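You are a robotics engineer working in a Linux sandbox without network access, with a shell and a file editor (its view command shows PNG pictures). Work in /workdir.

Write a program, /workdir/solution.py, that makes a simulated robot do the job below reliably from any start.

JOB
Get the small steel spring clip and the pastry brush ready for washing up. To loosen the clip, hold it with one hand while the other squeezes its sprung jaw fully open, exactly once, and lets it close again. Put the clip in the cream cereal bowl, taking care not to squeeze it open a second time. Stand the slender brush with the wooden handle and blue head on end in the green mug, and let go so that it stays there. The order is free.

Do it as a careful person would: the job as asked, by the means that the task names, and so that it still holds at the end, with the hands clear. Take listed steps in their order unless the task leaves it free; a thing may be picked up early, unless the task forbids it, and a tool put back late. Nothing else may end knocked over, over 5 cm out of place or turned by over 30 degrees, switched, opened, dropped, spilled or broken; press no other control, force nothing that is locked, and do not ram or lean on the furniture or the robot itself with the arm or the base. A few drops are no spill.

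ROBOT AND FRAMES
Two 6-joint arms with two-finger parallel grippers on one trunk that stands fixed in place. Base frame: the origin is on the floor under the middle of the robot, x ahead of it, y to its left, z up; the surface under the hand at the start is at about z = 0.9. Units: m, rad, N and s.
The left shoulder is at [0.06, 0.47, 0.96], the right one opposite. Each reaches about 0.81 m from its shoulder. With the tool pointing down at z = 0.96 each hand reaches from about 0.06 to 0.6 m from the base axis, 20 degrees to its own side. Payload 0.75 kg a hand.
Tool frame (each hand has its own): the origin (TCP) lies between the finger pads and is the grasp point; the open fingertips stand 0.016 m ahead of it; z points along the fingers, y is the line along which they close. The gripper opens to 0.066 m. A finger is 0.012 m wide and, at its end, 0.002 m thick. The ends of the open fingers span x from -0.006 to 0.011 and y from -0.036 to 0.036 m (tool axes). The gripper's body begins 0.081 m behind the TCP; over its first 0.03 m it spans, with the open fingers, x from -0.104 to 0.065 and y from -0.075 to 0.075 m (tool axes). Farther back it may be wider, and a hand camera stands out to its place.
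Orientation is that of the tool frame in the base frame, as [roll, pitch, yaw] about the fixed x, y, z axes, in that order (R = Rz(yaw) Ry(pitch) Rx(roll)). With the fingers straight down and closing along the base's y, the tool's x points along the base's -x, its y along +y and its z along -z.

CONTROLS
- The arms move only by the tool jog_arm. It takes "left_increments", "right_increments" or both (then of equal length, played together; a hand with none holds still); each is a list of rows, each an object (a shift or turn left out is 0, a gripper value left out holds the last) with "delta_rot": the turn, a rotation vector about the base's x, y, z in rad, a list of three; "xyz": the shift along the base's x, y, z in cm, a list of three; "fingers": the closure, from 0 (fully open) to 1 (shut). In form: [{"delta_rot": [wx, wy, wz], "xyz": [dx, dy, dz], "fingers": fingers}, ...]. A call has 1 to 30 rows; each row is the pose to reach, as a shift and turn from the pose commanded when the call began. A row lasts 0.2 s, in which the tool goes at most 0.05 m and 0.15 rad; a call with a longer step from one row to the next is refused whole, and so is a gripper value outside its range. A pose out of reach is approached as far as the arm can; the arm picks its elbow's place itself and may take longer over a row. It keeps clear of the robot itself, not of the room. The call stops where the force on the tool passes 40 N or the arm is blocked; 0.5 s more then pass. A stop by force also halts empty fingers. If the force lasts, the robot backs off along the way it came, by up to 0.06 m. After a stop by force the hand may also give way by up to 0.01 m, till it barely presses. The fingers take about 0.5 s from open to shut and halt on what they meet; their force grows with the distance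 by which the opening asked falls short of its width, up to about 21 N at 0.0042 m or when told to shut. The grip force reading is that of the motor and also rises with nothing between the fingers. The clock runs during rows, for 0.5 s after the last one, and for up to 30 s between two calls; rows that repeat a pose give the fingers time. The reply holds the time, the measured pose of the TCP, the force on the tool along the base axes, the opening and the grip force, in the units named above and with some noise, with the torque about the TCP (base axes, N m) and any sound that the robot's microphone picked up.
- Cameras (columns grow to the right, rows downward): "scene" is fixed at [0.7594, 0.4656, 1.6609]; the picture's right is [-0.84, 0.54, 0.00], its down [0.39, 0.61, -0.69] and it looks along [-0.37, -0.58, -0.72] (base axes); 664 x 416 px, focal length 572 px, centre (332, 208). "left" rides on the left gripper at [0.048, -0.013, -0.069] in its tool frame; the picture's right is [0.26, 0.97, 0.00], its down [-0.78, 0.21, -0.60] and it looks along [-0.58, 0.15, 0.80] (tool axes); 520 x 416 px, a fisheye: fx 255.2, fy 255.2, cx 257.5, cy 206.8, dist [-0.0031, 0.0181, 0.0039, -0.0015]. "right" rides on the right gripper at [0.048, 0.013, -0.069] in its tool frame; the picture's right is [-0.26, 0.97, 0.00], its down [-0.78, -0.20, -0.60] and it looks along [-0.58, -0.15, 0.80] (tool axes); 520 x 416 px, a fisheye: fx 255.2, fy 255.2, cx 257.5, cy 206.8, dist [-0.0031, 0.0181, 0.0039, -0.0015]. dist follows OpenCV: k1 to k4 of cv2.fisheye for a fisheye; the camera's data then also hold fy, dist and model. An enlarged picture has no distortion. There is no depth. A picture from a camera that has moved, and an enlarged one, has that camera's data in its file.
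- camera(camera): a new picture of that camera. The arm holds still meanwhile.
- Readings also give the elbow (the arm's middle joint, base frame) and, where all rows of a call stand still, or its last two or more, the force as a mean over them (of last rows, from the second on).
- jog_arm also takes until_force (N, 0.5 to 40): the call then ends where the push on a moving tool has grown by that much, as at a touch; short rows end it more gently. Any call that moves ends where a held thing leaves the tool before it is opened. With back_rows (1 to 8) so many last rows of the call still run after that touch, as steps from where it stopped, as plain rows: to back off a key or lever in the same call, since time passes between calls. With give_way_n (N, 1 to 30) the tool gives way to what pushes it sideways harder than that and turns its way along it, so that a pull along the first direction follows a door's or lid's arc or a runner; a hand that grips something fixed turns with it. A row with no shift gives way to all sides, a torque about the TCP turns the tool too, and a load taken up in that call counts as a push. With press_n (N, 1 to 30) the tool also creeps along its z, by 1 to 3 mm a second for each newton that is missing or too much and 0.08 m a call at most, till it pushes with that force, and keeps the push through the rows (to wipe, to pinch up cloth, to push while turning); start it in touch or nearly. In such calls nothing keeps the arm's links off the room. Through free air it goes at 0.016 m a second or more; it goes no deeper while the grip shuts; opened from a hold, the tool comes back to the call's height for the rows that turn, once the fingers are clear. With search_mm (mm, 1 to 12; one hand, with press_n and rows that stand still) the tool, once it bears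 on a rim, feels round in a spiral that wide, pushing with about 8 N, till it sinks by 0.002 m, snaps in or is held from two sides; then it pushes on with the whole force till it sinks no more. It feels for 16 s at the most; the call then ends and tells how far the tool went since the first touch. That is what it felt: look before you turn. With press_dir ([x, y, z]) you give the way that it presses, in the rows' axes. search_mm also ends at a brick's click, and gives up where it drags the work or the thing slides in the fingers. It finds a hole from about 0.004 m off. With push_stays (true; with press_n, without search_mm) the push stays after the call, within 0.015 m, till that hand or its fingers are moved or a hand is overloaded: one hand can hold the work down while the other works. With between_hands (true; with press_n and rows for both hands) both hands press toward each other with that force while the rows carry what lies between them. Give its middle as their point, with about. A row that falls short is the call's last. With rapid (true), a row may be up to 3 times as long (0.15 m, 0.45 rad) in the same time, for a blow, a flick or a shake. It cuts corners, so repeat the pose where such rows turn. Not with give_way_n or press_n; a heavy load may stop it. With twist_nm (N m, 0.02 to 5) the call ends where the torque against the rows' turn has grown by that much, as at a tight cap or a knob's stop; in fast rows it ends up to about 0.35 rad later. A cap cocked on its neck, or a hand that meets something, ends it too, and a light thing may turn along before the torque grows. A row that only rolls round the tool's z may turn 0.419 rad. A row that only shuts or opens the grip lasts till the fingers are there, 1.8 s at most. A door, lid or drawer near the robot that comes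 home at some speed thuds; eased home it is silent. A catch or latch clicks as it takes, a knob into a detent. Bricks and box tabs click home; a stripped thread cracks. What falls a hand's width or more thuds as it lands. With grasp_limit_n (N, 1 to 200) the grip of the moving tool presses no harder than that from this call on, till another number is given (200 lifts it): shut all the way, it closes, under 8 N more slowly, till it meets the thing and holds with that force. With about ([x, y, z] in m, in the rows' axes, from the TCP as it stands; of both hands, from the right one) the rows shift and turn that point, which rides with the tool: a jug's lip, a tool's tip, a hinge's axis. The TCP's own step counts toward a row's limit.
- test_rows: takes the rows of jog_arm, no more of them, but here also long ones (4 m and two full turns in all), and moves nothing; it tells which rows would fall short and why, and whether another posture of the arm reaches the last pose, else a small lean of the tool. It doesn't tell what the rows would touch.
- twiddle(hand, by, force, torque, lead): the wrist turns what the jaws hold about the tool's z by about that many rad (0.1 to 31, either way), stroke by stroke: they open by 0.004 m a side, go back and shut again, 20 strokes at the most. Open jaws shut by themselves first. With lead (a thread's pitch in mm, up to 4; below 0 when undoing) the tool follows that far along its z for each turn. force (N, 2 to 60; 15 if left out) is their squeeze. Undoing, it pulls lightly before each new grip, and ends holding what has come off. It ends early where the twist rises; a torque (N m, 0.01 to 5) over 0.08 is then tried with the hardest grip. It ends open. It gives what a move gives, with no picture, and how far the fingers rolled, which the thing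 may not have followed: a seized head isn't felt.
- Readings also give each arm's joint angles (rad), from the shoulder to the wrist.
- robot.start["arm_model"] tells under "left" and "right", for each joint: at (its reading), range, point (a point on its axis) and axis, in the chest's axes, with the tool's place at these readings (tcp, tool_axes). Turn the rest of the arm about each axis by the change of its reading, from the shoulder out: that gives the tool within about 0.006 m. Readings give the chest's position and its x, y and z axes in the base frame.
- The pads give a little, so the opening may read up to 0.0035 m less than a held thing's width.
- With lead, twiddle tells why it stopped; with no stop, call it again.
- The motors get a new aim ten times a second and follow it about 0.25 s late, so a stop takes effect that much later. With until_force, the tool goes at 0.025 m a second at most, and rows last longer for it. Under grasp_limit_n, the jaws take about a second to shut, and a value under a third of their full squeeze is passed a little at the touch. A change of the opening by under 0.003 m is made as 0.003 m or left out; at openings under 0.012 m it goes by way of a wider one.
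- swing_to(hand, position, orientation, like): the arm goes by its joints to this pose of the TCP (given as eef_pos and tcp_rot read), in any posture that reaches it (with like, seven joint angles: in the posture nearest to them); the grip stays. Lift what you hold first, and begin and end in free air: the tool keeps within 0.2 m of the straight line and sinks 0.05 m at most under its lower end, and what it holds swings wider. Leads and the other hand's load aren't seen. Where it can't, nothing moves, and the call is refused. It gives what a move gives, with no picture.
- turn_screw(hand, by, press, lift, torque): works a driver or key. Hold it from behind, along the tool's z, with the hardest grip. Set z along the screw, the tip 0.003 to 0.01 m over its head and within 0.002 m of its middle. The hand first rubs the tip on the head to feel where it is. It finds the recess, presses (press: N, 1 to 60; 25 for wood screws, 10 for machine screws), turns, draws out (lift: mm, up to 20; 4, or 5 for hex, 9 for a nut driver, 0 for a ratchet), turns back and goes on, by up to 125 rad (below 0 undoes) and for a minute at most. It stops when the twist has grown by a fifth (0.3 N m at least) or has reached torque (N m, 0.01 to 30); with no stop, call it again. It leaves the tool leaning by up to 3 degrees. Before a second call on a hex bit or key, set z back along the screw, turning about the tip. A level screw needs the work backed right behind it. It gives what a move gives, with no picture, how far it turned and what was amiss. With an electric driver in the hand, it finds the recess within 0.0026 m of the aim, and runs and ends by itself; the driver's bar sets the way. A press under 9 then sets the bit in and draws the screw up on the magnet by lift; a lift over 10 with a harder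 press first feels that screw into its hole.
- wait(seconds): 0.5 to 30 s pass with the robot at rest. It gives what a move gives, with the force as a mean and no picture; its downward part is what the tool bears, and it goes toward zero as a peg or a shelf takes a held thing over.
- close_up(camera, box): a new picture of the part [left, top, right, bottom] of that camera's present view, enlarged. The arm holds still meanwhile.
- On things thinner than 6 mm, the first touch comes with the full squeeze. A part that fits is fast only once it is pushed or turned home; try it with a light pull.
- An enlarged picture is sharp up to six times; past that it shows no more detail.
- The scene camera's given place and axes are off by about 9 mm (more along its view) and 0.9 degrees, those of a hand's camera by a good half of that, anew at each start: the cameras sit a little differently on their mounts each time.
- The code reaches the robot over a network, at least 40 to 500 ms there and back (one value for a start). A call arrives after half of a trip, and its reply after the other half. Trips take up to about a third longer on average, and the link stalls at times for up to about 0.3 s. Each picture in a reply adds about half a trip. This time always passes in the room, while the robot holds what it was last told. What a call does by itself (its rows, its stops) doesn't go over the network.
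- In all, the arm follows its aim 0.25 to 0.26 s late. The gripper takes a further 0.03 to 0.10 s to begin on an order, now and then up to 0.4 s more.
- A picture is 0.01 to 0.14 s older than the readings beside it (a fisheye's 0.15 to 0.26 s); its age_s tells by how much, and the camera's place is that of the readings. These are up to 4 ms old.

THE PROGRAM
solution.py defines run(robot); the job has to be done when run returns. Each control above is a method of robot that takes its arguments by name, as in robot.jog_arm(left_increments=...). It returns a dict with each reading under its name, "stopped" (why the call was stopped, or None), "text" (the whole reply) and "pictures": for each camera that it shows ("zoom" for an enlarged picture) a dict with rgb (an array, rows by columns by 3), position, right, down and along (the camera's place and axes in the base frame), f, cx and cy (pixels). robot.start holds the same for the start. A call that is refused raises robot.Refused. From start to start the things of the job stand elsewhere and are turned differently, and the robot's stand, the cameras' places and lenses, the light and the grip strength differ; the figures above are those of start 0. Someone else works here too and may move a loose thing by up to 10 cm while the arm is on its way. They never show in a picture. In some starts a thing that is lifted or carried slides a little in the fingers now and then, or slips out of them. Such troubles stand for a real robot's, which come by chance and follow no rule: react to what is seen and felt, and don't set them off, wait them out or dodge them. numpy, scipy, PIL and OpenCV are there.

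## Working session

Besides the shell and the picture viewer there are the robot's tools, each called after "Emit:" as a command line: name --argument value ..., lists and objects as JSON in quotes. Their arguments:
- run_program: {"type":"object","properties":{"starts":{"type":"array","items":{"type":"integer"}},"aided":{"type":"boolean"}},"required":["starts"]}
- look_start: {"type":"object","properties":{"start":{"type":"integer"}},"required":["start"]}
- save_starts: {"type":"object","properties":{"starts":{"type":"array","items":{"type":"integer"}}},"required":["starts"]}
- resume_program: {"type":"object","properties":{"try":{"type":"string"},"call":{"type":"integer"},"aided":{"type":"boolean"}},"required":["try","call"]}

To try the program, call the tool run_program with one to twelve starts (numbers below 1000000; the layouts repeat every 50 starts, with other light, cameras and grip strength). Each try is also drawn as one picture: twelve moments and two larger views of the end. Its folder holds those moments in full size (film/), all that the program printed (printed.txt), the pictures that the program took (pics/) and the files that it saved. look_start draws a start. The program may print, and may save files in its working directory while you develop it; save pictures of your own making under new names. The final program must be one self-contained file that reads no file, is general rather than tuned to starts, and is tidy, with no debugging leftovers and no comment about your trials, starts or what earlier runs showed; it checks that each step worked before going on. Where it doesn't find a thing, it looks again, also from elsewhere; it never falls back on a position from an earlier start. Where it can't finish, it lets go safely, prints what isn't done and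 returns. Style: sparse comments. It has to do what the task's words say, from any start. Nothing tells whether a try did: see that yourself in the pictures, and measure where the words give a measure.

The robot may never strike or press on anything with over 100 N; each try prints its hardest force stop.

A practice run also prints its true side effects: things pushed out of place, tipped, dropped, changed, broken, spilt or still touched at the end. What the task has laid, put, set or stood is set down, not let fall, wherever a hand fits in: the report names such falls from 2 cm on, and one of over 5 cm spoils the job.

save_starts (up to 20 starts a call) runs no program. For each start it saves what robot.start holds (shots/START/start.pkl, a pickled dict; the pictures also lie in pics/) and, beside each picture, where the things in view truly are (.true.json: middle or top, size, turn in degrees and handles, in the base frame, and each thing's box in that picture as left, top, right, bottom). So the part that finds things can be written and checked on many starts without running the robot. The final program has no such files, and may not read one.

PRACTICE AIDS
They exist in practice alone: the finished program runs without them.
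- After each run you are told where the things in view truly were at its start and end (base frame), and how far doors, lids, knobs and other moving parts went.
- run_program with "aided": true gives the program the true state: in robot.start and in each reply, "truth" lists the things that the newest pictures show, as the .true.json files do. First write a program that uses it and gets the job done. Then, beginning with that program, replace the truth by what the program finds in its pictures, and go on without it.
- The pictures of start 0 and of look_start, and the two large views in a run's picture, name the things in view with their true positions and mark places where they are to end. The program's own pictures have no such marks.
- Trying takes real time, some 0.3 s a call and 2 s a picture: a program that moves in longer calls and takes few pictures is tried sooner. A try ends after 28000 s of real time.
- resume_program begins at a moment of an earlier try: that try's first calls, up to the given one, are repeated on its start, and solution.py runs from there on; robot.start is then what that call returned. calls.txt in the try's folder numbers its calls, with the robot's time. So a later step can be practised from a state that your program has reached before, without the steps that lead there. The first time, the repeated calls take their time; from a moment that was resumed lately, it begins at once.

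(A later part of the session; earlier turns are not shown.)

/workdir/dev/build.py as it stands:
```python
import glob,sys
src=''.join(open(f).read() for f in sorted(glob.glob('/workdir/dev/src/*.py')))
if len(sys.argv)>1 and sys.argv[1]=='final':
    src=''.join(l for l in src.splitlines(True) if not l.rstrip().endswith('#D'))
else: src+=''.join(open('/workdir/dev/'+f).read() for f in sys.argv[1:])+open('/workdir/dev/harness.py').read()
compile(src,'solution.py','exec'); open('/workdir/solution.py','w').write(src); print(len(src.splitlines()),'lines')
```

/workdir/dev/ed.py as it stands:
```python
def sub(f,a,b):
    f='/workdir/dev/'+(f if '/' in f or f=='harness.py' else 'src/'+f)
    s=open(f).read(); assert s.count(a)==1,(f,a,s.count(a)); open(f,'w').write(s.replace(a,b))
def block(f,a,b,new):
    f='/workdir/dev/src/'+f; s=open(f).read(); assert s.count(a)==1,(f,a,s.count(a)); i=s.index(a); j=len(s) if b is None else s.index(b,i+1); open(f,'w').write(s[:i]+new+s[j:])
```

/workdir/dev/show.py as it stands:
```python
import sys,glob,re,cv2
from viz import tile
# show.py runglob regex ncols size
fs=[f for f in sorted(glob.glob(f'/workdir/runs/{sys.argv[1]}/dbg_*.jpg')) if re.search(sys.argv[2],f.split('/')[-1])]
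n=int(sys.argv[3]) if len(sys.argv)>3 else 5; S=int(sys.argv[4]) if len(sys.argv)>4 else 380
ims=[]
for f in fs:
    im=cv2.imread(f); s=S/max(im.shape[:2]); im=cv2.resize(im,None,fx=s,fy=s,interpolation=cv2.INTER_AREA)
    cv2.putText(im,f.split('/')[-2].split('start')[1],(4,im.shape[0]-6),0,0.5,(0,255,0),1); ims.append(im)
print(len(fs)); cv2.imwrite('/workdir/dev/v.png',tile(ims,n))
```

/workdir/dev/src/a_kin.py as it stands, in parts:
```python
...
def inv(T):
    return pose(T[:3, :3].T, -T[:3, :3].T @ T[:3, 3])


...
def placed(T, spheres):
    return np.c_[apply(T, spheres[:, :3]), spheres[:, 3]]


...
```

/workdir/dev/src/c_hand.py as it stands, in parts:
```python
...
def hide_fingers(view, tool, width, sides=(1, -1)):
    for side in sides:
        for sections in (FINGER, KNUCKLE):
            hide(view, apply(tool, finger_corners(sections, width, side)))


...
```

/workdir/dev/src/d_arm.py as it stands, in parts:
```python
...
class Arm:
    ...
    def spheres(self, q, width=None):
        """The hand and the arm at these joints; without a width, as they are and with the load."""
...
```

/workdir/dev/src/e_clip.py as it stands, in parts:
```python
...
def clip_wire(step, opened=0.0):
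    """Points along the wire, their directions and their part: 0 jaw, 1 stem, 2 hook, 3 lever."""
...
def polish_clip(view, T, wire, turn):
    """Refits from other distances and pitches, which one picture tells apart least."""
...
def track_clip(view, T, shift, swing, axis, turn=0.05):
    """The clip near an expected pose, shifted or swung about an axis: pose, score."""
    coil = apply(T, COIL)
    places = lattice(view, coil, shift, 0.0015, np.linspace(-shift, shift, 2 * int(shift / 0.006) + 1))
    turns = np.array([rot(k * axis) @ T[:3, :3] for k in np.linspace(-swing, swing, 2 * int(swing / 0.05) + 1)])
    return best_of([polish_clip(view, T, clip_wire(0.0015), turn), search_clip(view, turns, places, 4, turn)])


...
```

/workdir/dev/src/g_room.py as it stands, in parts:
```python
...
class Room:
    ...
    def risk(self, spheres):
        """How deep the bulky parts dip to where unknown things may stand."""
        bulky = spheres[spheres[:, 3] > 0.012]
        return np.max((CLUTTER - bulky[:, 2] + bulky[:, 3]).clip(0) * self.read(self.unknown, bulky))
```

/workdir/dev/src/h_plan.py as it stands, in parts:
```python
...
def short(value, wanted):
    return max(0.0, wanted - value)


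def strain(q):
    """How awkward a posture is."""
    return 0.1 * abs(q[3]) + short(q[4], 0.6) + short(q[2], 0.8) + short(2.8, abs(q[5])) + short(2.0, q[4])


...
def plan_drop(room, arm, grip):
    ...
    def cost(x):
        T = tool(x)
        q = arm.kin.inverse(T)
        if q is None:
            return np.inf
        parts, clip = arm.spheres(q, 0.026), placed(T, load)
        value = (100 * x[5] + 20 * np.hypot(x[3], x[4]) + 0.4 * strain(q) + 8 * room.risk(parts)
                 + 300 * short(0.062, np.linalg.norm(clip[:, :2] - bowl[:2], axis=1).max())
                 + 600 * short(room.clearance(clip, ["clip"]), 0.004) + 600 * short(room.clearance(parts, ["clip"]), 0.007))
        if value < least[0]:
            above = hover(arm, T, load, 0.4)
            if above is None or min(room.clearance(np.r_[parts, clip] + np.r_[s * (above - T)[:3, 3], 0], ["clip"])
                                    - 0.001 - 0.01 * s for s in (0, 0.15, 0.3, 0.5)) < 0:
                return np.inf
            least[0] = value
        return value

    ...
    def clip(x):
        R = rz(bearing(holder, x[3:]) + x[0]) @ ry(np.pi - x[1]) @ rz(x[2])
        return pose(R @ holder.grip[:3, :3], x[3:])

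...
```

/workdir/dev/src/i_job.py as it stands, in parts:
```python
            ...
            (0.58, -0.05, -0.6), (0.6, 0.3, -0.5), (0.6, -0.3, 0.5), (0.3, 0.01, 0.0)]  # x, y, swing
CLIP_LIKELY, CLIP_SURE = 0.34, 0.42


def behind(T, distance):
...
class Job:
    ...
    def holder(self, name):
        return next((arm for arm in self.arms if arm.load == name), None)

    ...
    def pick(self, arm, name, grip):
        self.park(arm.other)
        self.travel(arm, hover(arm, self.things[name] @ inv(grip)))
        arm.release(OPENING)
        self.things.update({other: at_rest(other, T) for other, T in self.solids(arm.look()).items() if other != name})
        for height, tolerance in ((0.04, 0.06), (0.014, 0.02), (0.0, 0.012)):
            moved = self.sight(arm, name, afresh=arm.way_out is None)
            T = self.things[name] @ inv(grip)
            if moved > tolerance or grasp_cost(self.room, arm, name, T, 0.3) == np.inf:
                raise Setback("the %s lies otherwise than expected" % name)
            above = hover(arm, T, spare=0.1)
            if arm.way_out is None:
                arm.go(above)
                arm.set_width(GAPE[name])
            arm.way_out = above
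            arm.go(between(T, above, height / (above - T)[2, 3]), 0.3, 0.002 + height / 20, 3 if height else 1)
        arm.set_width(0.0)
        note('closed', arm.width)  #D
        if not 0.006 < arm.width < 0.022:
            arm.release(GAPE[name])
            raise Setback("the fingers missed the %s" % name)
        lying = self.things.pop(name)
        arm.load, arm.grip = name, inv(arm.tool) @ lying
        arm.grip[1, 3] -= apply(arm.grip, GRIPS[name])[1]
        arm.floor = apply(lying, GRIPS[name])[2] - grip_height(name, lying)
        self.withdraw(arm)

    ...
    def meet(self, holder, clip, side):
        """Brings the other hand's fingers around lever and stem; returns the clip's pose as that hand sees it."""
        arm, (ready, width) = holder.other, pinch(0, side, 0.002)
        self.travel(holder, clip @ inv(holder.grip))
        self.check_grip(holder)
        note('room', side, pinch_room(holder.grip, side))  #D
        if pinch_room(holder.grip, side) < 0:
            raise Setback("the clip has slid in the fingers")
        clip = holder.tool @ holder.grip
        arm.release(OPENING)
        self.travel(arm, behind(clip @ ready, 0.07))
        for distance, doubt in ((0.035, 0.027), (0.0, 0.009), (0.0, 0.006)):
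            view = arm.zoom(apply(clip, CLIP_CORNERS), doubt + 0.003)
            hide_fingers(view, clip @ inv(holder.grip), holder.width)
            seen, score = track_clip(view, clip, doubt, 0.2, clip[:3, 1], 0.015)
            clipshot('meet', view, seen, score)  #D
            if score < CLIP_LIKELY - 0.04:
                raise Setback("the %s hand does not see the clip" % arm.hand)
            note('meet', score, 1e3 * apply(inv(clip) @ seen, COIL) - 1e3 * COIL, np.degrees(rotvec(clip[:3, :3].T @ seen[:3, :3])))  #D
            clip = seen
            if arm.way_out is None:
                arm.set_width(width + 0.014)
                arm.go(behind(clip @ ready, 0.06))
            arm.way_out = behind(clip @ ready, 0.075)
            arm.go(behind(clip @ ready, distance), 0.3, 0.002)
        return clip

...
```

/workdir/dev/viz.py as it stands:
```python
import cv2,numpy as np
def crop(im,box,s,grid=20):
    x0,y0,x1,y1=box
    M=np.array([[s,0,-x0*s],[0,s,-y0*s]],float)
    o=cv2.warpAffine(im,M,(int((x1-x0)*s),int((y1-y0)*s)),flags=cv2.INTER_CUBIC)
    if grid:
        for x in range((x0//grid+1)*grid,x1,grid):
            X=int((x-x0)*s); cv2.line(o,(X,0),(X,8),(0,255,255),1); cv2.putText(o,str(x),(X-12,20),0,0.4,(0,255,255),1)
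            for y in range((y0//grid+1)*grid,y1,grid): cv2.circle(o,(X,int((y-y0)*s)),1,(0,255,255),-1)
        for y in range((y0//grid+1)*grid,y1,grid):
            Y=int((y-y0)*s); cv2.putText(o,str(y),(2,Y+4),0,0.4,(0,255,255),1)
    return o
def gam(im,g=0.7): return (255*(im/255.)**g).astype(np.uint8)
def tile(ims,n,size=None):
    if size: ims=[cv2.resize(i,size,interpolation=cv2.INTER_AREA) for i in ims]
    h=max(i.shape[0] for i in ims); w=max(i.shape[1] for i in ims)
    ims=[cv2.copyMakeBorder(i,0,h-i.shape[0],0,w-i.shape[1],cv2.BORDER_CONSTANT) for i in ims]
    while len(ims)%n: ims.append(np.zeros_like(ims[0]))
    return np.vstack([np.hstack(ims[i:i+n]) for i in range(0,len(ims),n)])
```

View /workdir/dev/v.png

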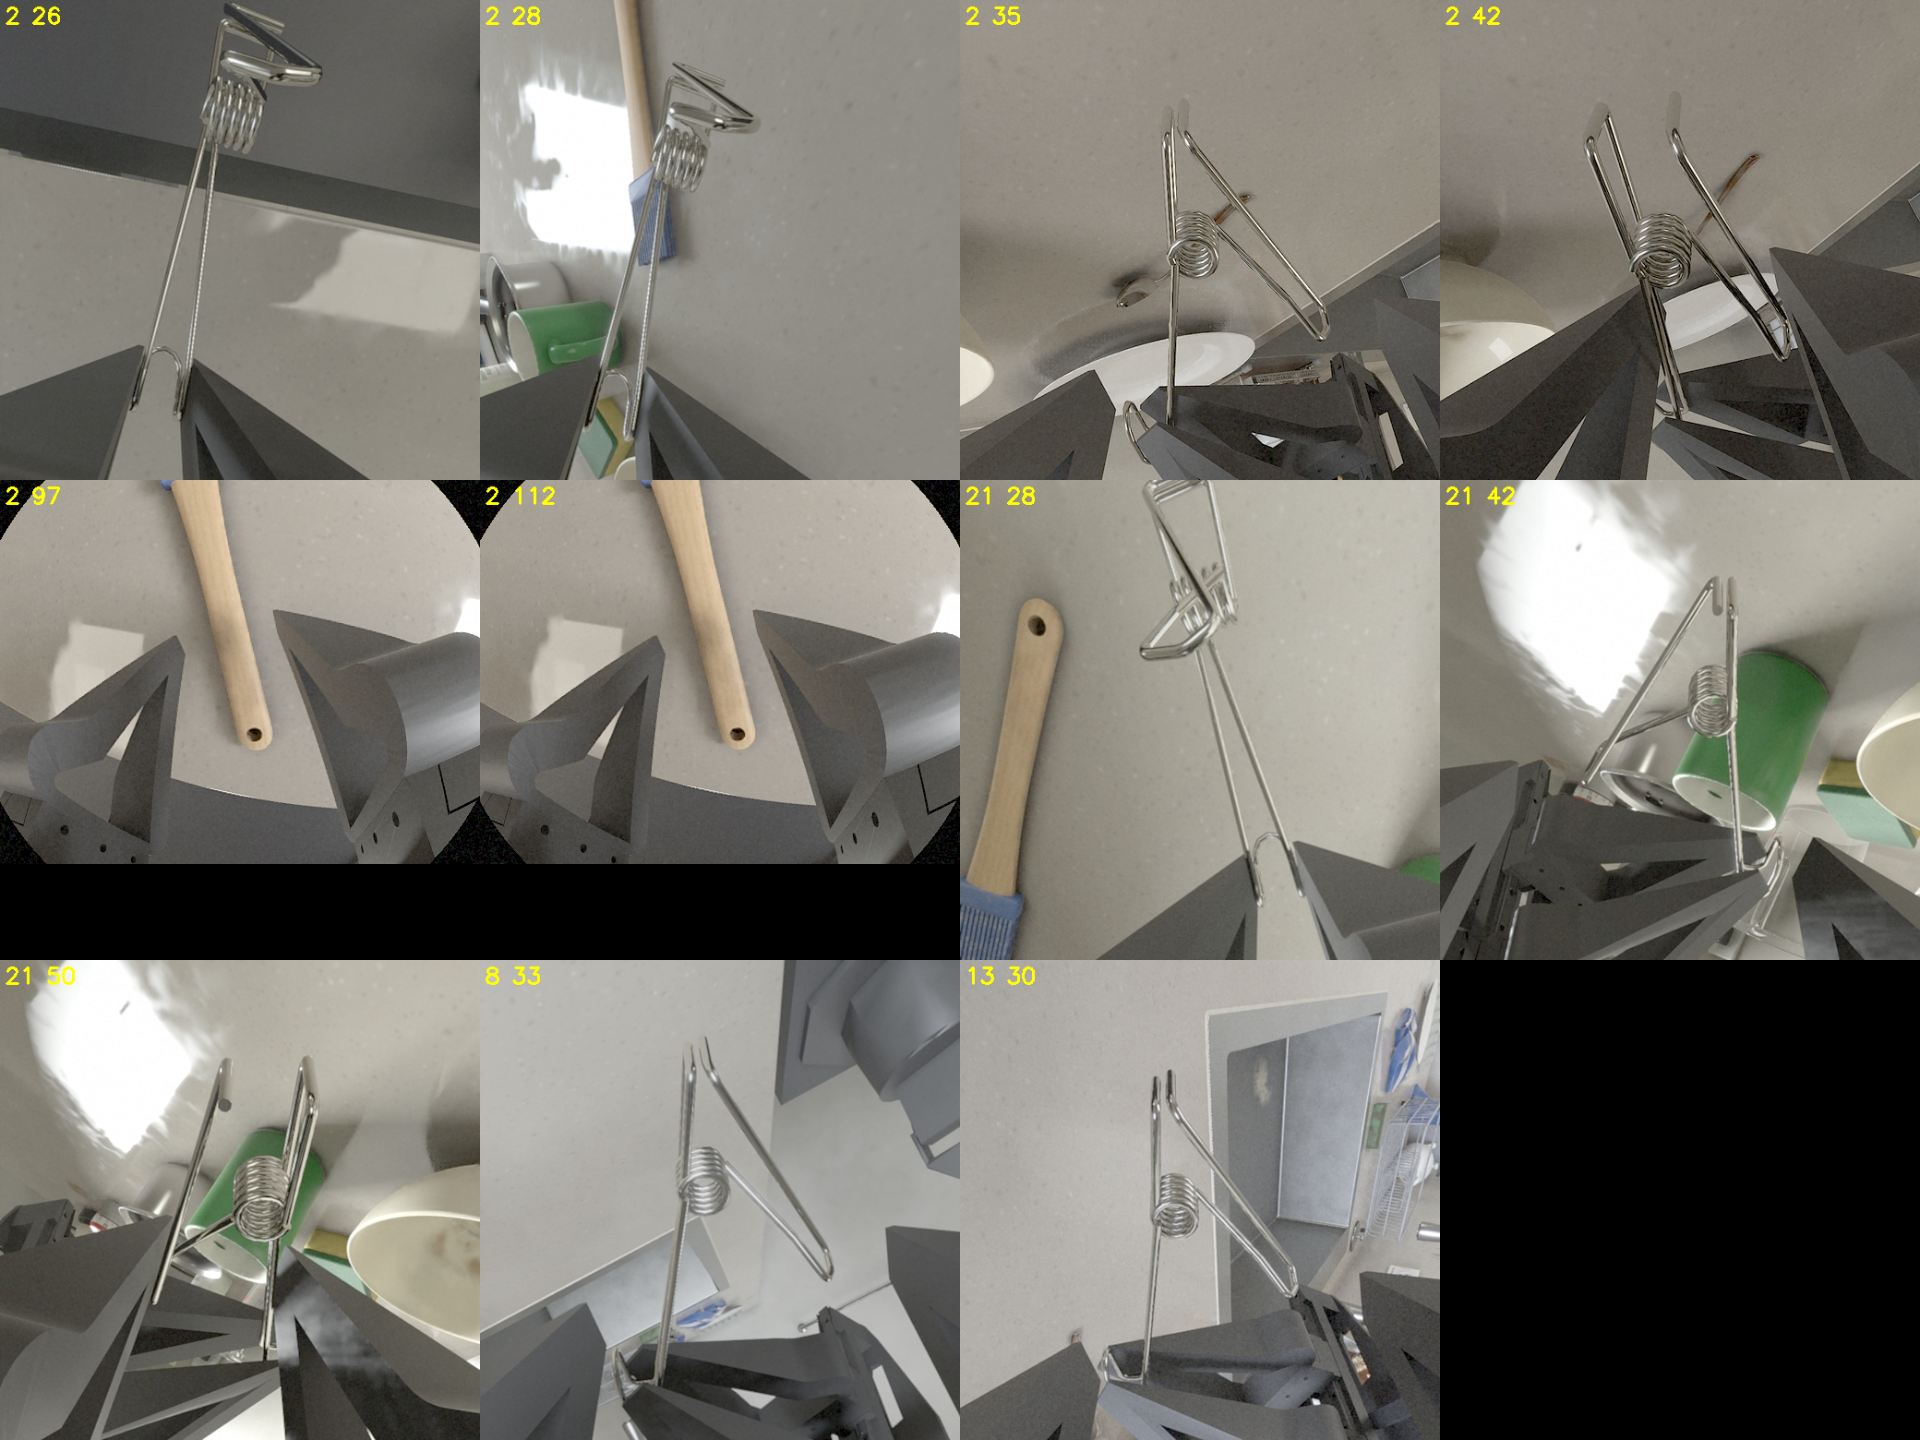

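```bash
cd /workdir/dev && export OMP_NUM_THREADS=1 OPENBLAS_NUM_THREADS=1 && python - <<'E'
from ed import *
sub('i_job.py','(0.014, 0.02), (0.0, 0.012)):','(0.014, 0.02), (-DIP[name], 0.012)):')
sub('i_job.py','0.3, 0.002 + height / 20, 3 if height else 1)','0.3, 0.002 + height / 20 if height > 0 else 1.0)')
sub('i_job.py','CLIP_LIKELY, CLIP_SURE = 0.34, 0.42\n','CLIP_LIKELY, CLIP_SURE = 0.34, 0.42\nDIP = {"clip": 0.003, "brush": 0.005}  # aimed this much lower, the fingertips just touch the counter\n')
sub('i_job.py','''            hide_fingers(view, clip @ inv(holder.grip), holder.width)
            seen, score = track_clip(view, clip, doubt, 0.2, clip[:3, 1], 0.015)
''','''            seen, score = track_clip(view, clip, doubt, 0.2, clip[:3, 1], 0.015)
            if seen is not None:
                hide_fingers(view, seen @ inv(holder.grip), holder.width)
                seen, score = polish_clip(view, seen, clip_wire(0.0015), 0.008)
''')
sub('i_job.py','((0.035, 0.027),','((0.035, 0.033),')
sub('h_plan.py','''        parts, clip = arm.spheres(q, 0.026), placed(T, load)
        value = (100 * x[5] + 20 * np.hypot(x[3], x[4]) + 0.4 * strain(q) + 8 * room.risk(parts)
''','''        parts, clip, upward = arm.spheres(q, 0.026), placed(T, load), (T @ grip)[2]
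        value = (100 * x[5] + 20 * np.hypot(x[3], x[4]) + 0.4 * strain(q) + 8 * room.risk(parts)
                 + 2 * short(max(abs(upward[1]), upward[2]), 0.3)  # so that it lies down instead of standing on its lever
''')
E
python build.py
```

```text
1786 lines
```

Emit:
run_program --starts '[15,22,26,36,39,4,29,7]' --aided true

```text
start 15: the program ran to its end; ended at 605 s after 246 calls; force stops 0; side effects: none; picture: runs/012_start15/film.png
truly, at the start (base frame, m): wire hanging clip middle [0.52, 0.064, 0.906], turned -135.0 degrees; clip jaw middle [0.502, 0.08, 0.925], turned to -20.0 degrees (shut -20.0, open 24.0); used cereal bowl middle [0.618, 0.09, 0.934], turned -100.0 degrees; oil brush middle [0.411, -0.103, 0.906], turned -67.0 degrees; used mug middle [0.58, -0.136, 0.947], turned 0.0 degrees
truly, at the end (base frame, m): wire hanging clip middle [0.699, 0.06, 0.929], turned -107.0 degrees; clip jaw middle [0.695, 0.033, 0.915], turned to -20.0 degrees (shut -20.0, open 24.0); used cereal bowl middle [0.698, 0.039, 0.934], turned -88.0 degrees; oil brush middle [0.589, -0.116, 1.005], turned -145.0 degrees; mug top [0.562, -0.136, 0.907], turned 0.0 degrees; dial middle [0.615, -0.56, 0.948], turned to 0.0 degrees (shut 0.0, open 355.0); burnt milk pan middle [0.615, -0.35, 0.949], turned -82.0 degrees; kitchen timer middle [0.615, -0.56, 0.917], turned -90.0 degrees
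truly, parts that move: clip jaw turns from -20 (shut) to 24 (open) degrees: -20 at the start, -20 to 24 on the way, -20 at the end; dial turns from 0 (shut) to 355 (open) degrees: 0 at the start, 0 to 0 on the way, 0 at the end; cutlery unit drawer slides from 0 (shut) to 565 (open) mm: 0 at the start, 0 to 0 on the way, 0 at the end
Setback: the bowl is not where it was.
Setback: the bowl is not where it was.
Setback: the bowl is farther than expected.
Setback: the bowl is not where it was.
Setback: the bowl is farther than expected.
Setback: there is no place to lay the clip.
Setback: the bowl is not where it was.
Setback: the bowl stands otherwise than expected.
Setback: the bowl is not where it was.
Setback: the left arm has no way to its next pose.
Setback: the brush has left the right hand.
Setback: the right arm has no way to its next pose.
Setback: the left hand does not see the brush.
Done.

start 22: the program ran to its end; ended at 279 s after 130 calls; force stops 0; side effects: none; picture: runs/012_start22/film.png
truly, at the start (base frame, m): wire hanging clip middle [0.506, 0.103, 0.906], turned -127.0 degrees; clip jaw middle [0.486, 0.118, 0.925], turned to -20.0 degrees (shut -20.0, open 24.0); used cereal bowl middle [0.608, 0.181, 0.934], turned -101.0 degrees; oil brush middle [0.399, -0.037, 0.906], turned -72.0 degrees; used mug middle [0.535, -0.075, 0.947], turned 110.0 degrees; burnt milk pan middle [0.565, -0.3, 0.949], turned -82.0 degrees; used teaspoon middle [0.56, 0.31, 0.907], turned -10.0 degrees
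truly, at the end (base frame, m): wire hanging clip middle [0.598, 0.177, 0.919], turned 99.0 degrees; clip jaw middle [0.624, 0.182, 0.935], turned to -20.0 degrees (shut -20.0, open 24.0); used cereal bowl middle [0.608, 0.181, 0.934], turned -101.0 degrees; oil brush middle [0.573, -0.08, 1.005], turned -161.0 degrees; dial middle [0.565, -0.51, 0.948], turned to 0.0 degrees (shut 0.0, open 355.0); kitchen timer middle [0.565, -0.51, 0.917], turned -90.0 degrees; burnt milk pan middle [0.565, -0.3, 0.949], turned -82.0 degrees; used teaspoon middle [0.56, 0.31, 0.907], turned -10.0 degrees
truly, parts that move: clip jaw turns from -20 (shut) to 24 (open) degrees: -20 at the start, -20 to 24 on the way, -20 at the end; dial turns from 0 (shut) to 355 (open) degrees: 0 at the start, 0 to 0 on the way, 0 at the end; cutlery unit drawer slides from 0 (shut) to 565 (open) mm: 0 at the start, 0 to 0 on the way, 0 at the end; kettle lid turns from 0 (shut) to 82 (open) degrees: -0 at the start, -0 to -0 on the way, -0 at the end
Done.

start 26: the program ran to its end; ended at 435 s after 187 calls; force stops 1, the hardest at 40 N; side effects: none; picture: runs/012_start26/film.png
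truly, at the start (base frame, m): wire hanging clip middle [0.481, 0.113, 0.906], turned -121.0 degrees; clip jaw middle [0.46, 0.125, 0.925], turned to -20.0 degrees (shut -20.0, open 24.0); used cereal bowl middle [0.669, 0.066, 0.934], turned 113.0 degrees; oil brush middle [0.343, 0.021, 0.906], turned 90.0 degrees; dial middle [0.565, -0.56, 0.948], turned to 0.0 degrees (shut 0.0, open 355.0); used mug middle [0.497, -0.062, 0.947], turned 8.0 degrees; kitchen timer middle [0.565, -0.56, 0.917], turned -90.0 degrees; burnt milk pan middle [0.565, -0.35, 0.949], turned -82.0 degrees; used teaspoon middle [0.56, 0.26, 0.907], turned -10.0 degrees; kettle lid middle [0.644, -0.747, 1.115], turned to -0.0 degrees (shut 0.0, open 82.0); cutlery unit drawer middle [0.498, 0.17, 0.777], slid to 0.0 (shut 0.0, open 0.565)
truly, at the end (base frame, m): wire hanging clip middle [0.7, 0.061, 0.935], turned -12.0 degrees; clip jaw middle [0.679, 0.066, 0.913], turned to -20.0 degrees (shut -20.0, open 24.0); used cereal bowl middle [0.669, 0.066, 0.934], turned 113.0 degrees; oil brush middle [0.498, -0.038, 1.0], turned -122.0 degrees; mug top [0.479, -0.064, 0.907], turned 7.0 degrees; dial middle [0.565, -0.56, 0.948], turned to 0.0 degrees (shut 0.0, open 355.0); burnt milk pan middle [0.565, -0.35, 0.949], turned -82.0 degrees; kitchen timer middle [0.565, -0.56, 0.917], turned -90.0 degrees
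truly, parts that move: clip jaw turns from -20 (shut) to 24 (open) degrees: -20 at the start, -20 to 24 on the way, -20 at the end; dial turns from 0 (shut) to 355 (open) degrees: 0 at the start, 0 to 0 on the way, 0 at the end; kettle lid turns from 0 (shut) to 82 (open) degrees: -0 at the start, -0 to -0 on the way, -0 at the end; cutlery unit drawer slides from 0 (shut) to 565 (open) mm: 0 at the start, 0 to 0 on the way, 0 at the end
Setback: the clip is not where it was.
Setback: the clip is not where it was.
Setback: the clip is not where it was.
Setback: the clip lies otherwise than expected.
Setback: the clip lies otherwise than expected.
Setback: no hand can get at the clip.
Setback: the clip has slid in the fingers.
Setback: the fingers missed the brush.
Done.

start 36: the program ran to its end; ended at 347 s after 143 calls; force stops 0; side effects: none; picture: runs/012_start36/film.png
truly, at the start (base frame, m): wire hanging clip middle [0.315, 0.166, 0.906], turned -143.0 degrees; clip jaw middle [0.3, 0.185, 0.925], turned to -20.0 degrees (shut -20.0, open 24.0); used cereal bowl middle [0.653, 0.164, 0.934], turned 63.0 degrees; oil brush middle [0.407, 0.075, 0.906], turned 64.0 degrees; dial middle [0.615, -0.51, 0.948], turned to 0.0 degrees (shut 0.0, open 355.0); kitchen timer middle [0.615, -0.51, 0.917], turned -90.0 degrees; used teaspoon middle [0.61, 0.31, 0.907], turned -10.0 degrees; used mug middle [0.569, -0.028, 0.947], turned -169.0 degrees; burnt milk pan middle [0.615, -0.3, 0.949], turned -82.0 degrees
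truly, at the end (base frame, m): wire hanging clip middle [0.646, 0.147, 0.928], turned -92.0 degrees; clip jaw middle [0.646, 0.174, 0.914], turned to -20.0 degrees (shut -20.0, open 24.0); used cereal bowl middle [0.653, 0.162, 0.934], turned 59.0 degrees; oil brush middle [0.615, -0.011, 0.998], turned -158.0 degrees; mug top [0.587, -0.025, 0.907], turned -169.0 degrees; dial middle [0.615, -0.51, 0.948], turned to 0.0 degrees (shut 0.0, open 355.0); kitchen timer middle [0.615, -0.51, 0.917], turned -90.0 degrees
truly, parts that move: clip jaw turns from -20 (shut) to 24 (open) degrees: -20 at the start, -20 to 24 on the way, -20 at the end; dial turns from 0 (shut) to 355 (open) degrees: 0 at the start, 0 to 0 on the way, 0 at the end; cutlery unit drawer slides from 0 (shut) to 565 (open) mm: 0 at the start, 0 to 0 on the way, 0 at the end
Setback: the brush lies otherwise than expected.
Setback: the brush has left the right hand.
Done.

start 39: the program ran to its end; ended at 1091 s after 457 calls; force stops 0; side effects: none; picture: runs/012_start39/film.png
truly, at the start (base frame, m): wire hanging clip middle [0.428, 0.289, 0.906], turned 158.0 degrees; clip jaw middle [0.436, 0.312, 0.925], turned to -20.0 degrees (shut -20.0, open 24.0); used cereal bowl middle [0.688, 0.1, 0.934], turned 97.0 degrees; oil brush middle [0.411, 0.008, 0.906], turned -50.0 degrees; dial middle [0.615, -0.51, 0.948], turned to 0.0 degrees (shut 0.0, open 355.0); kitchen timer middle [0.615, -0.51, 0.917], turned -90.0 degrees; used teaspoon middle [0.61, 0.31, 0.907], turned -10.0 degrees; burnt milk pan middle [0.615, -0.3, 0.949], turned -82.0 degrees; cutlery unit drawer middle [0.548, 0.22, 0.777], slid to 0.0 (shut 0.0, open 0.565)
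truly, at the end (base frame, m): wire hanging clip middle [0.66, 0.109, 0.936], turned 170.0 degrees; clip jaw middle [0.68, 0.104, 0.913], turned to -20.0 degrees (shut -20.0, open 24.0); used cereal bowl middle [0.688, 0.1, 0.934], turned 97.0 degrees; oil brush middle [0.626, -0.08, 0.997], turned -162.0 degrees; mug top [0.597, -0.09, 0.907], turned 170.0 degrees; dial middle [0.615, -0.51, 0.948], turned to 0.0 degrees (shut 0.0, open 355.0); kitchen timer middle [0.615, -0.51, 0.917], turned -90.0 degrees
truly, parts that move: clip jaw turns from -20 (shut) to 24 (open) degrees: -20 at the start, -20 to 24 on the way, -20 at the end; dial turns from 0 (shut) to 355 (open) degrees: 0 at the start, 0 to 0 on the way, 0 at the end; cutlery unit drawer slides from 0 (shut) to 565 (open) mm: 0 at the start, 0 to 0 on the way, 0 at the end; kettle lid turns from 0 (shut) to 82 (open) degrees: -0 at the start, -0 to -0 on the way, -0 at the end; kettle switch turns from 0 (shut) to 14 (open) degrees: 0 at the start, 0 to 0 on the way, 0 at the end
Setback: the brush is nowhere to be seen.
Setback: the brush is nowhere to be seen.
Setback: the brush is nowhere to be seen.
Setback: the brush is nowhere to be seen.
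Setback: the brush is nowhere to be seen.
Setback: the brush is nowhere to be seen.
Setback: the brush is nowhere to be seen.
Setback: the brush is nowhere to be seen.
Setback: the brush is nowhere to be seen.
Setback: the brush is nowhere to be seen.
Setback: the brush is nowhere to be seen.
Setback: the brush is nowhere to be seen.
Not done: the brush in the mug.

start 4: the program ran to its end; ended at 262 s after 128 calls; force stops 0; side effects: none; picture: runs/012_start4/film.png
truly, at the start (base frame, m): wire hanging clip middle [0.246, 0.224, 0.899], turned 89.0 degrees; clip jaw middle [0.266, 0.225, 0.921], turned to -20.0 degrees (shut -20.0, open 24.0); used cereal bowl middle [0.682, 0.096, 0.934], turned 82.0 degrees; oil brush middle [0.39, -0.07, 0.906], turned 95.0 degrees; used mug middle [0.52, -0.086, 0.947], turned 129.0 degrees; used teaspoon middle [0.56, 0.26, 0.907], turned -10.0 degrees; cutlery unit drawer middle [0.498, 0.17, 0.777], slid to 0.0 (shut 0.0, open 0.565); burnt milk pan middle [0.565, -0.35, 0.949], turned -82.0 degrees
truly, at the end (base frame, m): wire hanging clip middle [0.706, 0.082, 0.935], turned -16.0 degrees; clip jaw middle [0.685, 0.089, 0.913], turned to -20.0 degrees (shut -20.0, open 24.0); used cereal bowl middle [0.68, 0.094, 0.934], turned 78.0 degrees; oil brush middle [0.558, -0.08, 1.003], turned -140.0 degrees; mug top [0.531, -0.1, 0.907], turned 129.0 degrees; dial middle [0.565, -0.56, 0.948], turned to 0.0 degrees (shut 0.0, open 355.0); burnt milk pan middle [0.565, -0.35, 0.949], turned -82.0 degrees; kitchen timer middle [0.565, -0.56, 0.917], turned -90.0 degrees
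truly, parts that move: clip jaw turns from -20 (shut) to 24 (open) degrees: -20 at the start, -20 to 24 on the way, -20 at the end; cutlery unit drawer slides from 0 (shut) to 565 (open) mm: 0 at the start, 0 to 0 on the way, 0 at the end; dial turns from 0 (shut) to 355 (open) degrees: 0 at the start, 0 to 0 on the way, 0 at the end
Done.

start 29: the program ran to its end; ended at 298 s after 140 calls; force stops 1, the hardest at 40 N; side effects: none; picture: runs/012_start29/film.png
truly, at the start (base frame, m): wire hanging clip middle [0.245, 0.233, 0.899], turned 78.0 degrees; clip jaw middle [0.265, 0.23, 0.921], turned to -20.0 degrees (shut -20.0, open 24.0); used cereal bowl middle [0.519, 0.115, 0.934], turned 166.0 degrees; oil brush middle [0.37, -0.071, 0.906], turned 93.0 degrees; dial middle [0.565, -0.51, 0.948], turned to 0.0 degrees (shut 0.0, open 355.0); kitchen timer middle [0.565, -0.51, 0.917], turned -90.0 degrees; used mug middle [0.488, -0.05, 0.947], turned -88.0 degrees; used teaspoon middle [0.56, 0.31, 0.907], turned -10.0 degrees; burnt milk pan middle [0.565, -0.3, 0.949], turned -82.0 degrees; kettle lid middle [0.644, -0.697, 1.115], turned to -0.0 degrees (shut 0.0, open 82.0); cutlery unit drawer middle [0.498, 0.22, 0.777], slid to 0.0 (shut 0.0, open 0.565)
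truly, at the end (base frame, m): wire hanging clip middle [0.505, 0.118, 0.919], turned 88.0 degrees; clip jaw middle [0.532, 0.118, 0.935], turned to -20.0 degrees (shut -20.0, open 24.0); used cereal bowl middle [0.514, 0.117, 0.934], turned 165.0 degrees; oil brush middle [0.505, -0.007, 0.998], turned -129.0 degrees; mug top [0.487, -0.032, 0.907], turned -88.0 degrees; dial middle [0.565, -0.51, 0.948], turned to 0.0 degrees (shut 0.0, open 355.0); kitchen timer middle [0.565, -0.51, 0.917], turned -90.0 degrees; burnt milk pan middle [0.565, -0.3, 0.949], turned -82.0 degrees; used teaspoon middle [0.56, 0.31, 0.907], turned -10.0 degrees; kettle lid middle [0.644, -0.697, 1.115], turned to -0.0 degrees (shut 0.0, open 82.0)
truly, parts that move: clip jaw turns from -20 (shut) to 24 (open) degrees: -20 at the start, -20 to 24 on the way, -20 at the end; dial turns from 0 (shut) to 355 (open) degrees: 0 at the start, 0 to 0 on the way, 0 at the end; kettle lid turns from 0 (shut) to 82 (open) degrees: -0 at the start, -0 to -0 on the way, -0 at the end; cutlery unit drawer slides from 0 (shut) to 565 (open) mm: 0 at the start, 0 to 0 on the way, 0 at the end
Setback: the clip has slid in the fingers.
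Setback: the fingers missed the brush.
Done.

start 7: the program ran to its end; ended at 382 s after 159 calls; force stops 0; side effects: none; picture: runs/012_start7/film.png
truly, at the start (base frame, m): wire hanging clip middle [0.378, 0.053, 0.906], turned -123.0 degrees; clip jaw middle [0.357, 0.066, 0.925], turned to -20.0 degrees (shut -20.0, open 24.0); used cereal bowl middle [0.485, 0.113, 0.934], turned -91.0 degrees; oil brush middle [0.305, -0.207, 0.906], turned -13.0 degrees; used mug middle [0.473, -0.112, 0.947], turned 178.0 degrees; burnt milk pan middle [0.565, -0.35, 0.949], turned -82.0 degrees; used teaspoon middle [0.56, 0.26, 0.907], turned -10.0 degrees; cutlery unit drawer middle [0.498, 0.17, 0.777], slid to 0.0 (shut 0.0, open 0.565)
truly, at the end (base frame, m): wire hanging clip middle [0.475, 0.108, 0.919], turned 113.0 degrees; clip jaw middle [0.499, 0.119, 0.935], turned to -20.0 degrees (shut -20.0, open 24.0); used cereal bowl middle [0.484, 0.112, 0.934], turned -93.0 degrees; oil brush middle [0.526, -0.104, 1.003], turned -167.0 degrees; mug top [0.494, -0.112, 0.907], turned 179.0 degrees; dial middle [0.565, -0.56, 0.948], turned to 0.0 degrees (shut 0.0, open 355.0); kitchen timer middle [0.565, -0.56, 0.917], turned -90.0 degrees; burnt milk pan middle [0.565, -0.35, 0.949], turned -82.0 degrees
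truly, parts that move: clip jaw turns from -20 (shut) to 24 (open) degrees: -20 at the start, -20 to 24 on the way, -20 at the end; cutlery unit drawer slides from 0 (shut) to 565 (open) mm: 0 at the start, 0 to 0 on the way, 0 at the end; dial turns from 0 (shut) to 355 (open) degrees: 0 at the start, 0 to 0 on the way, 0 at the end
Setback: the left arm has no way to its next pose.
Setback: the clip has slid in the fingers.
Setback: the brush lies otherwise than expected.
Setback: the brush lies otherwise than expected.
Done.
```

```bash
cd /workdir/runs; grep -vE " go | close | jaw |SOUND|'name'" 012_start15/notes.txt | sed 's/array//g; s/  */ /g' | cut -c1-170
```

```text
[1 0s] survey None {'mug': ([ 0.551, -0.148, 0.9 ]), 'brush': ([ 0.432, -0.22 , 0.901])} None
[4 10s] survey (0.45, -0.15, 0.0) {'mug': ([ 0.544, -0.137, 0.9 ]), 'brush': ([ 0.443, -0.198, 0.908])} [1.393 3.296 0. ]
[7 18s] survey (0.45, 0.15, 0.0) {'bowl': ([0.608, 0.102, 0.9 ]), 'brush': ([ 0.47 , -0.168, 0.898])} [-1.682 1.123 0. ]
[8 18s] survey None {'bowl': ([0.606, 0.081, 0.9 ]), 'mug': ([ 0.551, -0.148, 0.9 ]), 'brush': ([ 0.432, -0.22 , 0.901])} None
[14 29s] survey (0.45, 0.15, 0.0) {'bowl': ([0.609, 0.099, 0.9 ])} [-2.222 1.48 -0. ]
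[18 29s] take clip False left inf
[18 29s] take clip True left 0.6119
[21 41s] update clip [ 3.72 -13.309 4.904] [ 0.153 0.661 -1.015]
[25 52s] update clip [-0.574 -3.02 -5.023] [ 1.561 2.913 -0.184]
[29 60s] update clip [-0.845 0.164 2.676] [0.576 2.405 0.47 ]
[31 66s] closed 0.0118
[33 70s] grip 0.2602 0.0118 [-46.576 -0. 39.72 ] [ 0.398 33.499 -0.462]
[39 97s] take clip False left 0.0263
[43 104s] update clip [-12.929 8.553 -11.859] [-5.136 -3.473 3.156]
[47 114s] update clip [ 0.59 -2.483 5.544] [ 0.743 -2.764 -1.905]
[49 118s] update clip [ 0.026 -0.692 -0.266] [ 0.346 -2.46 -0.248]
[51 123s] closed 0.0122
[53 128s] grip 0.5653 0.0122 [ 3.343 -0.122 5.245] [ 0.87 -22.758 1.47 ]
[55 137s] grip 0.5405 0.0122 [4.17 0.312 5.558] [ 0.636 -25.917 1.07 ]
[55 137s] room 1 0.009
[57 144s] meet 0.6058 [-0.419 2.001 -2.326] [ 2.104 -2.229 2.51 ]
[61 151s] meet 0.6513 [ 0.611 -0.024 -1.084] [-0.454 0.097 0.103]
[64 157s] meet 0.6123 [-0.711 -1.747 -1.732] [-2.018 1.071 1.183]
[73 176s] STOPPED stopped in row 4 (right hand): the held thing left the tool; the commanded pose is now the measured one
[77 181s] full 0.0163
[86 202s] grip 0.5596 0.0122 [ 3.71 -0.249 4.879] [ 3.376 -22.536 2.115]
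Setback: the bowl is not where it was.
[89 211s] survey None {'mug': ([ 0.551, -0.148, 0.9 ])} None
[91 218s] survey (0.45, 0.15, 0.0) {} [-2.222 1.48 -0. ]
[94 230s] survey (0.45, -0.15, 0.0) {'bowl': ([0.656, 0.027, 0.9 ]), 'mug': ([ 0.542, -0.136, 0.9 ]), 'brush': ([ 0.442, -0.197, 0.904])} [1.589 3.627 0.002]
[96 234s] grip 0.5713 0.0118 [4.013 0.504 5.151] [ -1.991 -30.743 -0.532]
Setback: the bowl is not where it was.
[99 244s] survey None {'mug': ([ 0.551, -0.148, 0.9 ]), 'brush': ([ 0.43 , -0.217, 0.9 ])} None
[101 251s] survey (0.45, 0.15, 0.0) {} [-2.222 1.48 -0. ]
[104 260s] survey (0.45, -0.15, 0.0) {'bowl': ([0.657, 0.028, 0.9 ]), 'mug': ([ 0.543, -0.136, 0.9 ]), 'brush': ([ 0.442, -0.197, 0.904])} [1.726 3.7 0.005]
[106 264s] grip 0.556 0.0115 [4.78 0.017 3.184] [ 0.425 -36.353 -0.173]
[108 274s] update bowl [33.791 -2.36 0.724] [-0.493 -0.515 1.791]
[109 274s] grip 0.5736 0.0115 [ 5.68 -0.834 0.753] [ -2.871 -41.321 -1.095]
Setback: the bowl is farther than expected.
[110 274s] grip 0.5743 0.0115 [ 5.67 -0.851 0.624] [ -2.948 -41.232 -1.02 ]
Setback: the bowl is not where it was.
[113 284s] survey None {'mug': ([ 0.551, -0.149, 0.9 ])} None
[115 291s] survey (0.45, 0.15, 0.0) {} [-2.222 1.48 -0. ]
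[118 298s] survey (0.45, -0.15, 0.0) {'mug': ([ 0.541, -0.136, 0.9 ]), 'brush': ([ 0.441, -0.196, 0.904])} [1.813 3.939 0.004]
[121 305s] survey (0.36, 0.32, 0.5) {'mug': ([ 0.59 , -0.141, 0.9 ]), 'brush': ([ 0.485, -0.215, 0.9 ])} [-2.087 1.713 0.006]
[124 312s] survey (0.36, -0.32, -0.5) {'brush': ([ 0.439, -0.196, 0.901])} [1.79 3.957 0.003]
[127 322s] survey (0.58, 0.05, 0.6) {'mug': ([ 0.565, -0.135, 0.9 ])} [-1.691 1.801 0.014]
[130 333s] survey (0.58, -0.05, -0.6) {'bowl': ([0.673, 0.039, 0.9 ]), 'mug': ([ 0.553, -0.13 , 0.9 ]), 'brush': ([ 0.449, -0.199, 0.907])} [2.315 3.963 0.021]
[132 338s] grip 0.4717 0.0111 [12.945 -1.787 -6.196] [ -6.766 -58.517 -9.082]
[134 349s] update bowl [ 17.763 -12.442 4.281] [-0.137 0.308 0.051]
[135 349s] grip 0.4028 0.0111 [ 9.994 -0.716 -1.684] [ -5.098 -51.71 -10.049]
Setback: the bowl is farther than expected.
Setback: there is no place to lay the clip.
[136 349s] grip 0.4008 0.0111 [ 9.275 -0.374 -2.023] [ -4.483 -50.109 -10.223]
Setback: the bowl is not where it was.
[139 360s] survey None {} None
[141 367s] survey (0.45, 0.15, 0.0) {'brush': ([ 0.462, -0.156, 0.9 ])} [-1.845 1.776 0.011]
[144 375s] survey (0.45, -0.15, 0.0) {'bowl': ([0.657, 0.03 , 0.9 ]), 'mug': ([ 0.542, -0.134, 0.9 ]), 'brush': ([ 0.441, -0.194, 0.905])} [2.287 3.929 0.021]
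[146 379s] grip 0.493 0.0111 [ 9.753 -0.342 -1.076] [ -5.326 -50.824 -13.25 ]
[148 390s] update bowl [40.079 -2.27 -3.136] [-0.697 -0.453 -0.172]
Setback: the bowl stands otherwise than expected.
[149 390s] grip 0.463 0.0111 [ 8.994 -0.232 -1.731] [ -4.738 -49.769 -15.158]
Setback: the bowl is not where it was.
[152 397s] survey None {} None
[154 404s] survey (0.45, 0.15, 0.0) {'brush': ([ 0.468, -0.159, 0.9 ])} [-1.995 1.749 0.008]
[157 412s] survey (0.45, -0.15, 0.0) {'bowl': ([0.656, 0.03 , 0.9 ]), 'mug': ([ 0.542, -0.134, 0.9 ]), 'brush': ([ 0.441, -0.194, 0.904])} [2.237 3.994 0.018]
[159 416s] grip 0.5157 0.0111 [ 9.961 -0.258 -0.167] [ -5.433 -51.821 -21.436]
[161 427s] update bowl [28.402 -5.95 6.824] [0.5 1.146 0.155]
[162 427s] grip 0.4296 0.0111 [11.841 -1.067 -4.802] [ -6.493 -57.054 -20.982]
[168 442s] update bowl [ 4.101 0.005 -2.644] [ 0.35 0.549 -0.039]
[169 442s] grip 0.52 0.0111 [10.076 -0.068 -1.533] [ -5.509 -53.297 -22.498]
[170 449s] drop [-0.002 0.001 0.041]
Setback: the left arm has no way to its next pose.
[174 457s] update bowl [ 7.183 8.414 -4.131] [0.575 0.087 1.052]
[175 457s] take brush False right -0.0515
[180 476s] update brush [8.354 3.439 6.865] [ 2.951 1.566 -0.433]
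[184 484s] update brush [ 5.536 -1.347 -0.585] [ 1.466 1.486 -0.027]
[186 487s] update brush [ 2.125 0.239 -0.381] [ 0.913 1.126 -0.078]
[188 492s] closed 0.0163
[189 496s] STOPPED stopped in row 19 (right hand): the held thing left the tool; the commanded pose is now the measured one
Setback: the brush has left the right hand.
[190 496s] survey None {'bowl': ([0.688, 0.03 , 0.9 ]), 'mug': ([ 0.551, -0.148, 0.9 ]), 'brush': ([ 0.396, -0.189, 0.898])} None
[190 496s] take brush False right -0.0623
[194 507s] update brush [13.057 26.697 11.433] [2.621 1.25 1.876]
[198 516s] update brush [ 6.937 -1.218 0.75 ] [ 1.481 1.405 -0.327]
[200 519s] update brush [ 2.231 -0.15 -0.843] [ 0.919 1.504 -0.001]
[202 523s] closed 0.0159
[207 539s] update mug [ 2.923 -14.489 -1.315] [-0.076 0.322 -0.869]
[209 539s] watch [ 32.951 12.633 120.712] [-9.5 11.355 0.828] ('TRUE tip', ([ 27.725, 17. , 122.135]), 87, [1.022, 1.229])
[211 539s] scene -6.0688 1.3716 [ 30.149 17.479 123.056]
Setback: the right arm has no way to its next pose.
[216 556s] update mug [ 8.802 -9.627 -15.413] [ 0.537 0.165 -0.053]
Setback: the left hand does not see the brush.
[223 570s] update mug [-3.361 -0.902 -0.342] [ 0.217 0.11 -1.469]
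[225 570s] watch [ 3.769 -3.773 118.79 ] [13.435 1.832 -1.923] ('TRUE tip', ([ 7.276, -10.724, 119.123]), 82, [1.018, 1.224])
[227 570s] scene 6.5726 2.4841 [ 6.577 -9.07 116.096]
[230 578s] update mug [ 7.416 -13.154 -18.245] [0.111 0.185 0.857]
[232 578s] watch [ -0.855 2.115 122.678] [ 0.964 -0.049 1.188] ('TRUE tip', ([ -1.652, -2.978, 123.806]), 82, [1.022, 1.229])
[234 578s] scene 2.3898 0.7873 [ 0.157 0.183 121.702]
[237 587s] low ('TRUE tip', ([-2.691, -4.364, 12.432]), 82, [0.911, 1.117])
[241 597s] update mug [ 5.654 -10.877 -16.438] [ 0.113 0.074 -1.502]
[243 597s] stood 0.679 [ 49.552 -55.189 -3.488] [ 0.072 -0.513 -0.855] ('TRUE tip', ([-4.871, -1.247, 9.387]), 69, [0.907, 1.104])
[245 597s] stood 0.5799 [ -7.274 -36.586 2.118] [-0.3 -0.273 -0.914] ('TRUE tip', ([-4.871, -1.247, 9.387]), 69, [0.907, 1.104])
Done.
[246 605s] cpu 143.8795
```

```bash
cd /workdir/dev && python show.py '012_start15' 'sight|watch|stood' 6 320
```

```text
37
```

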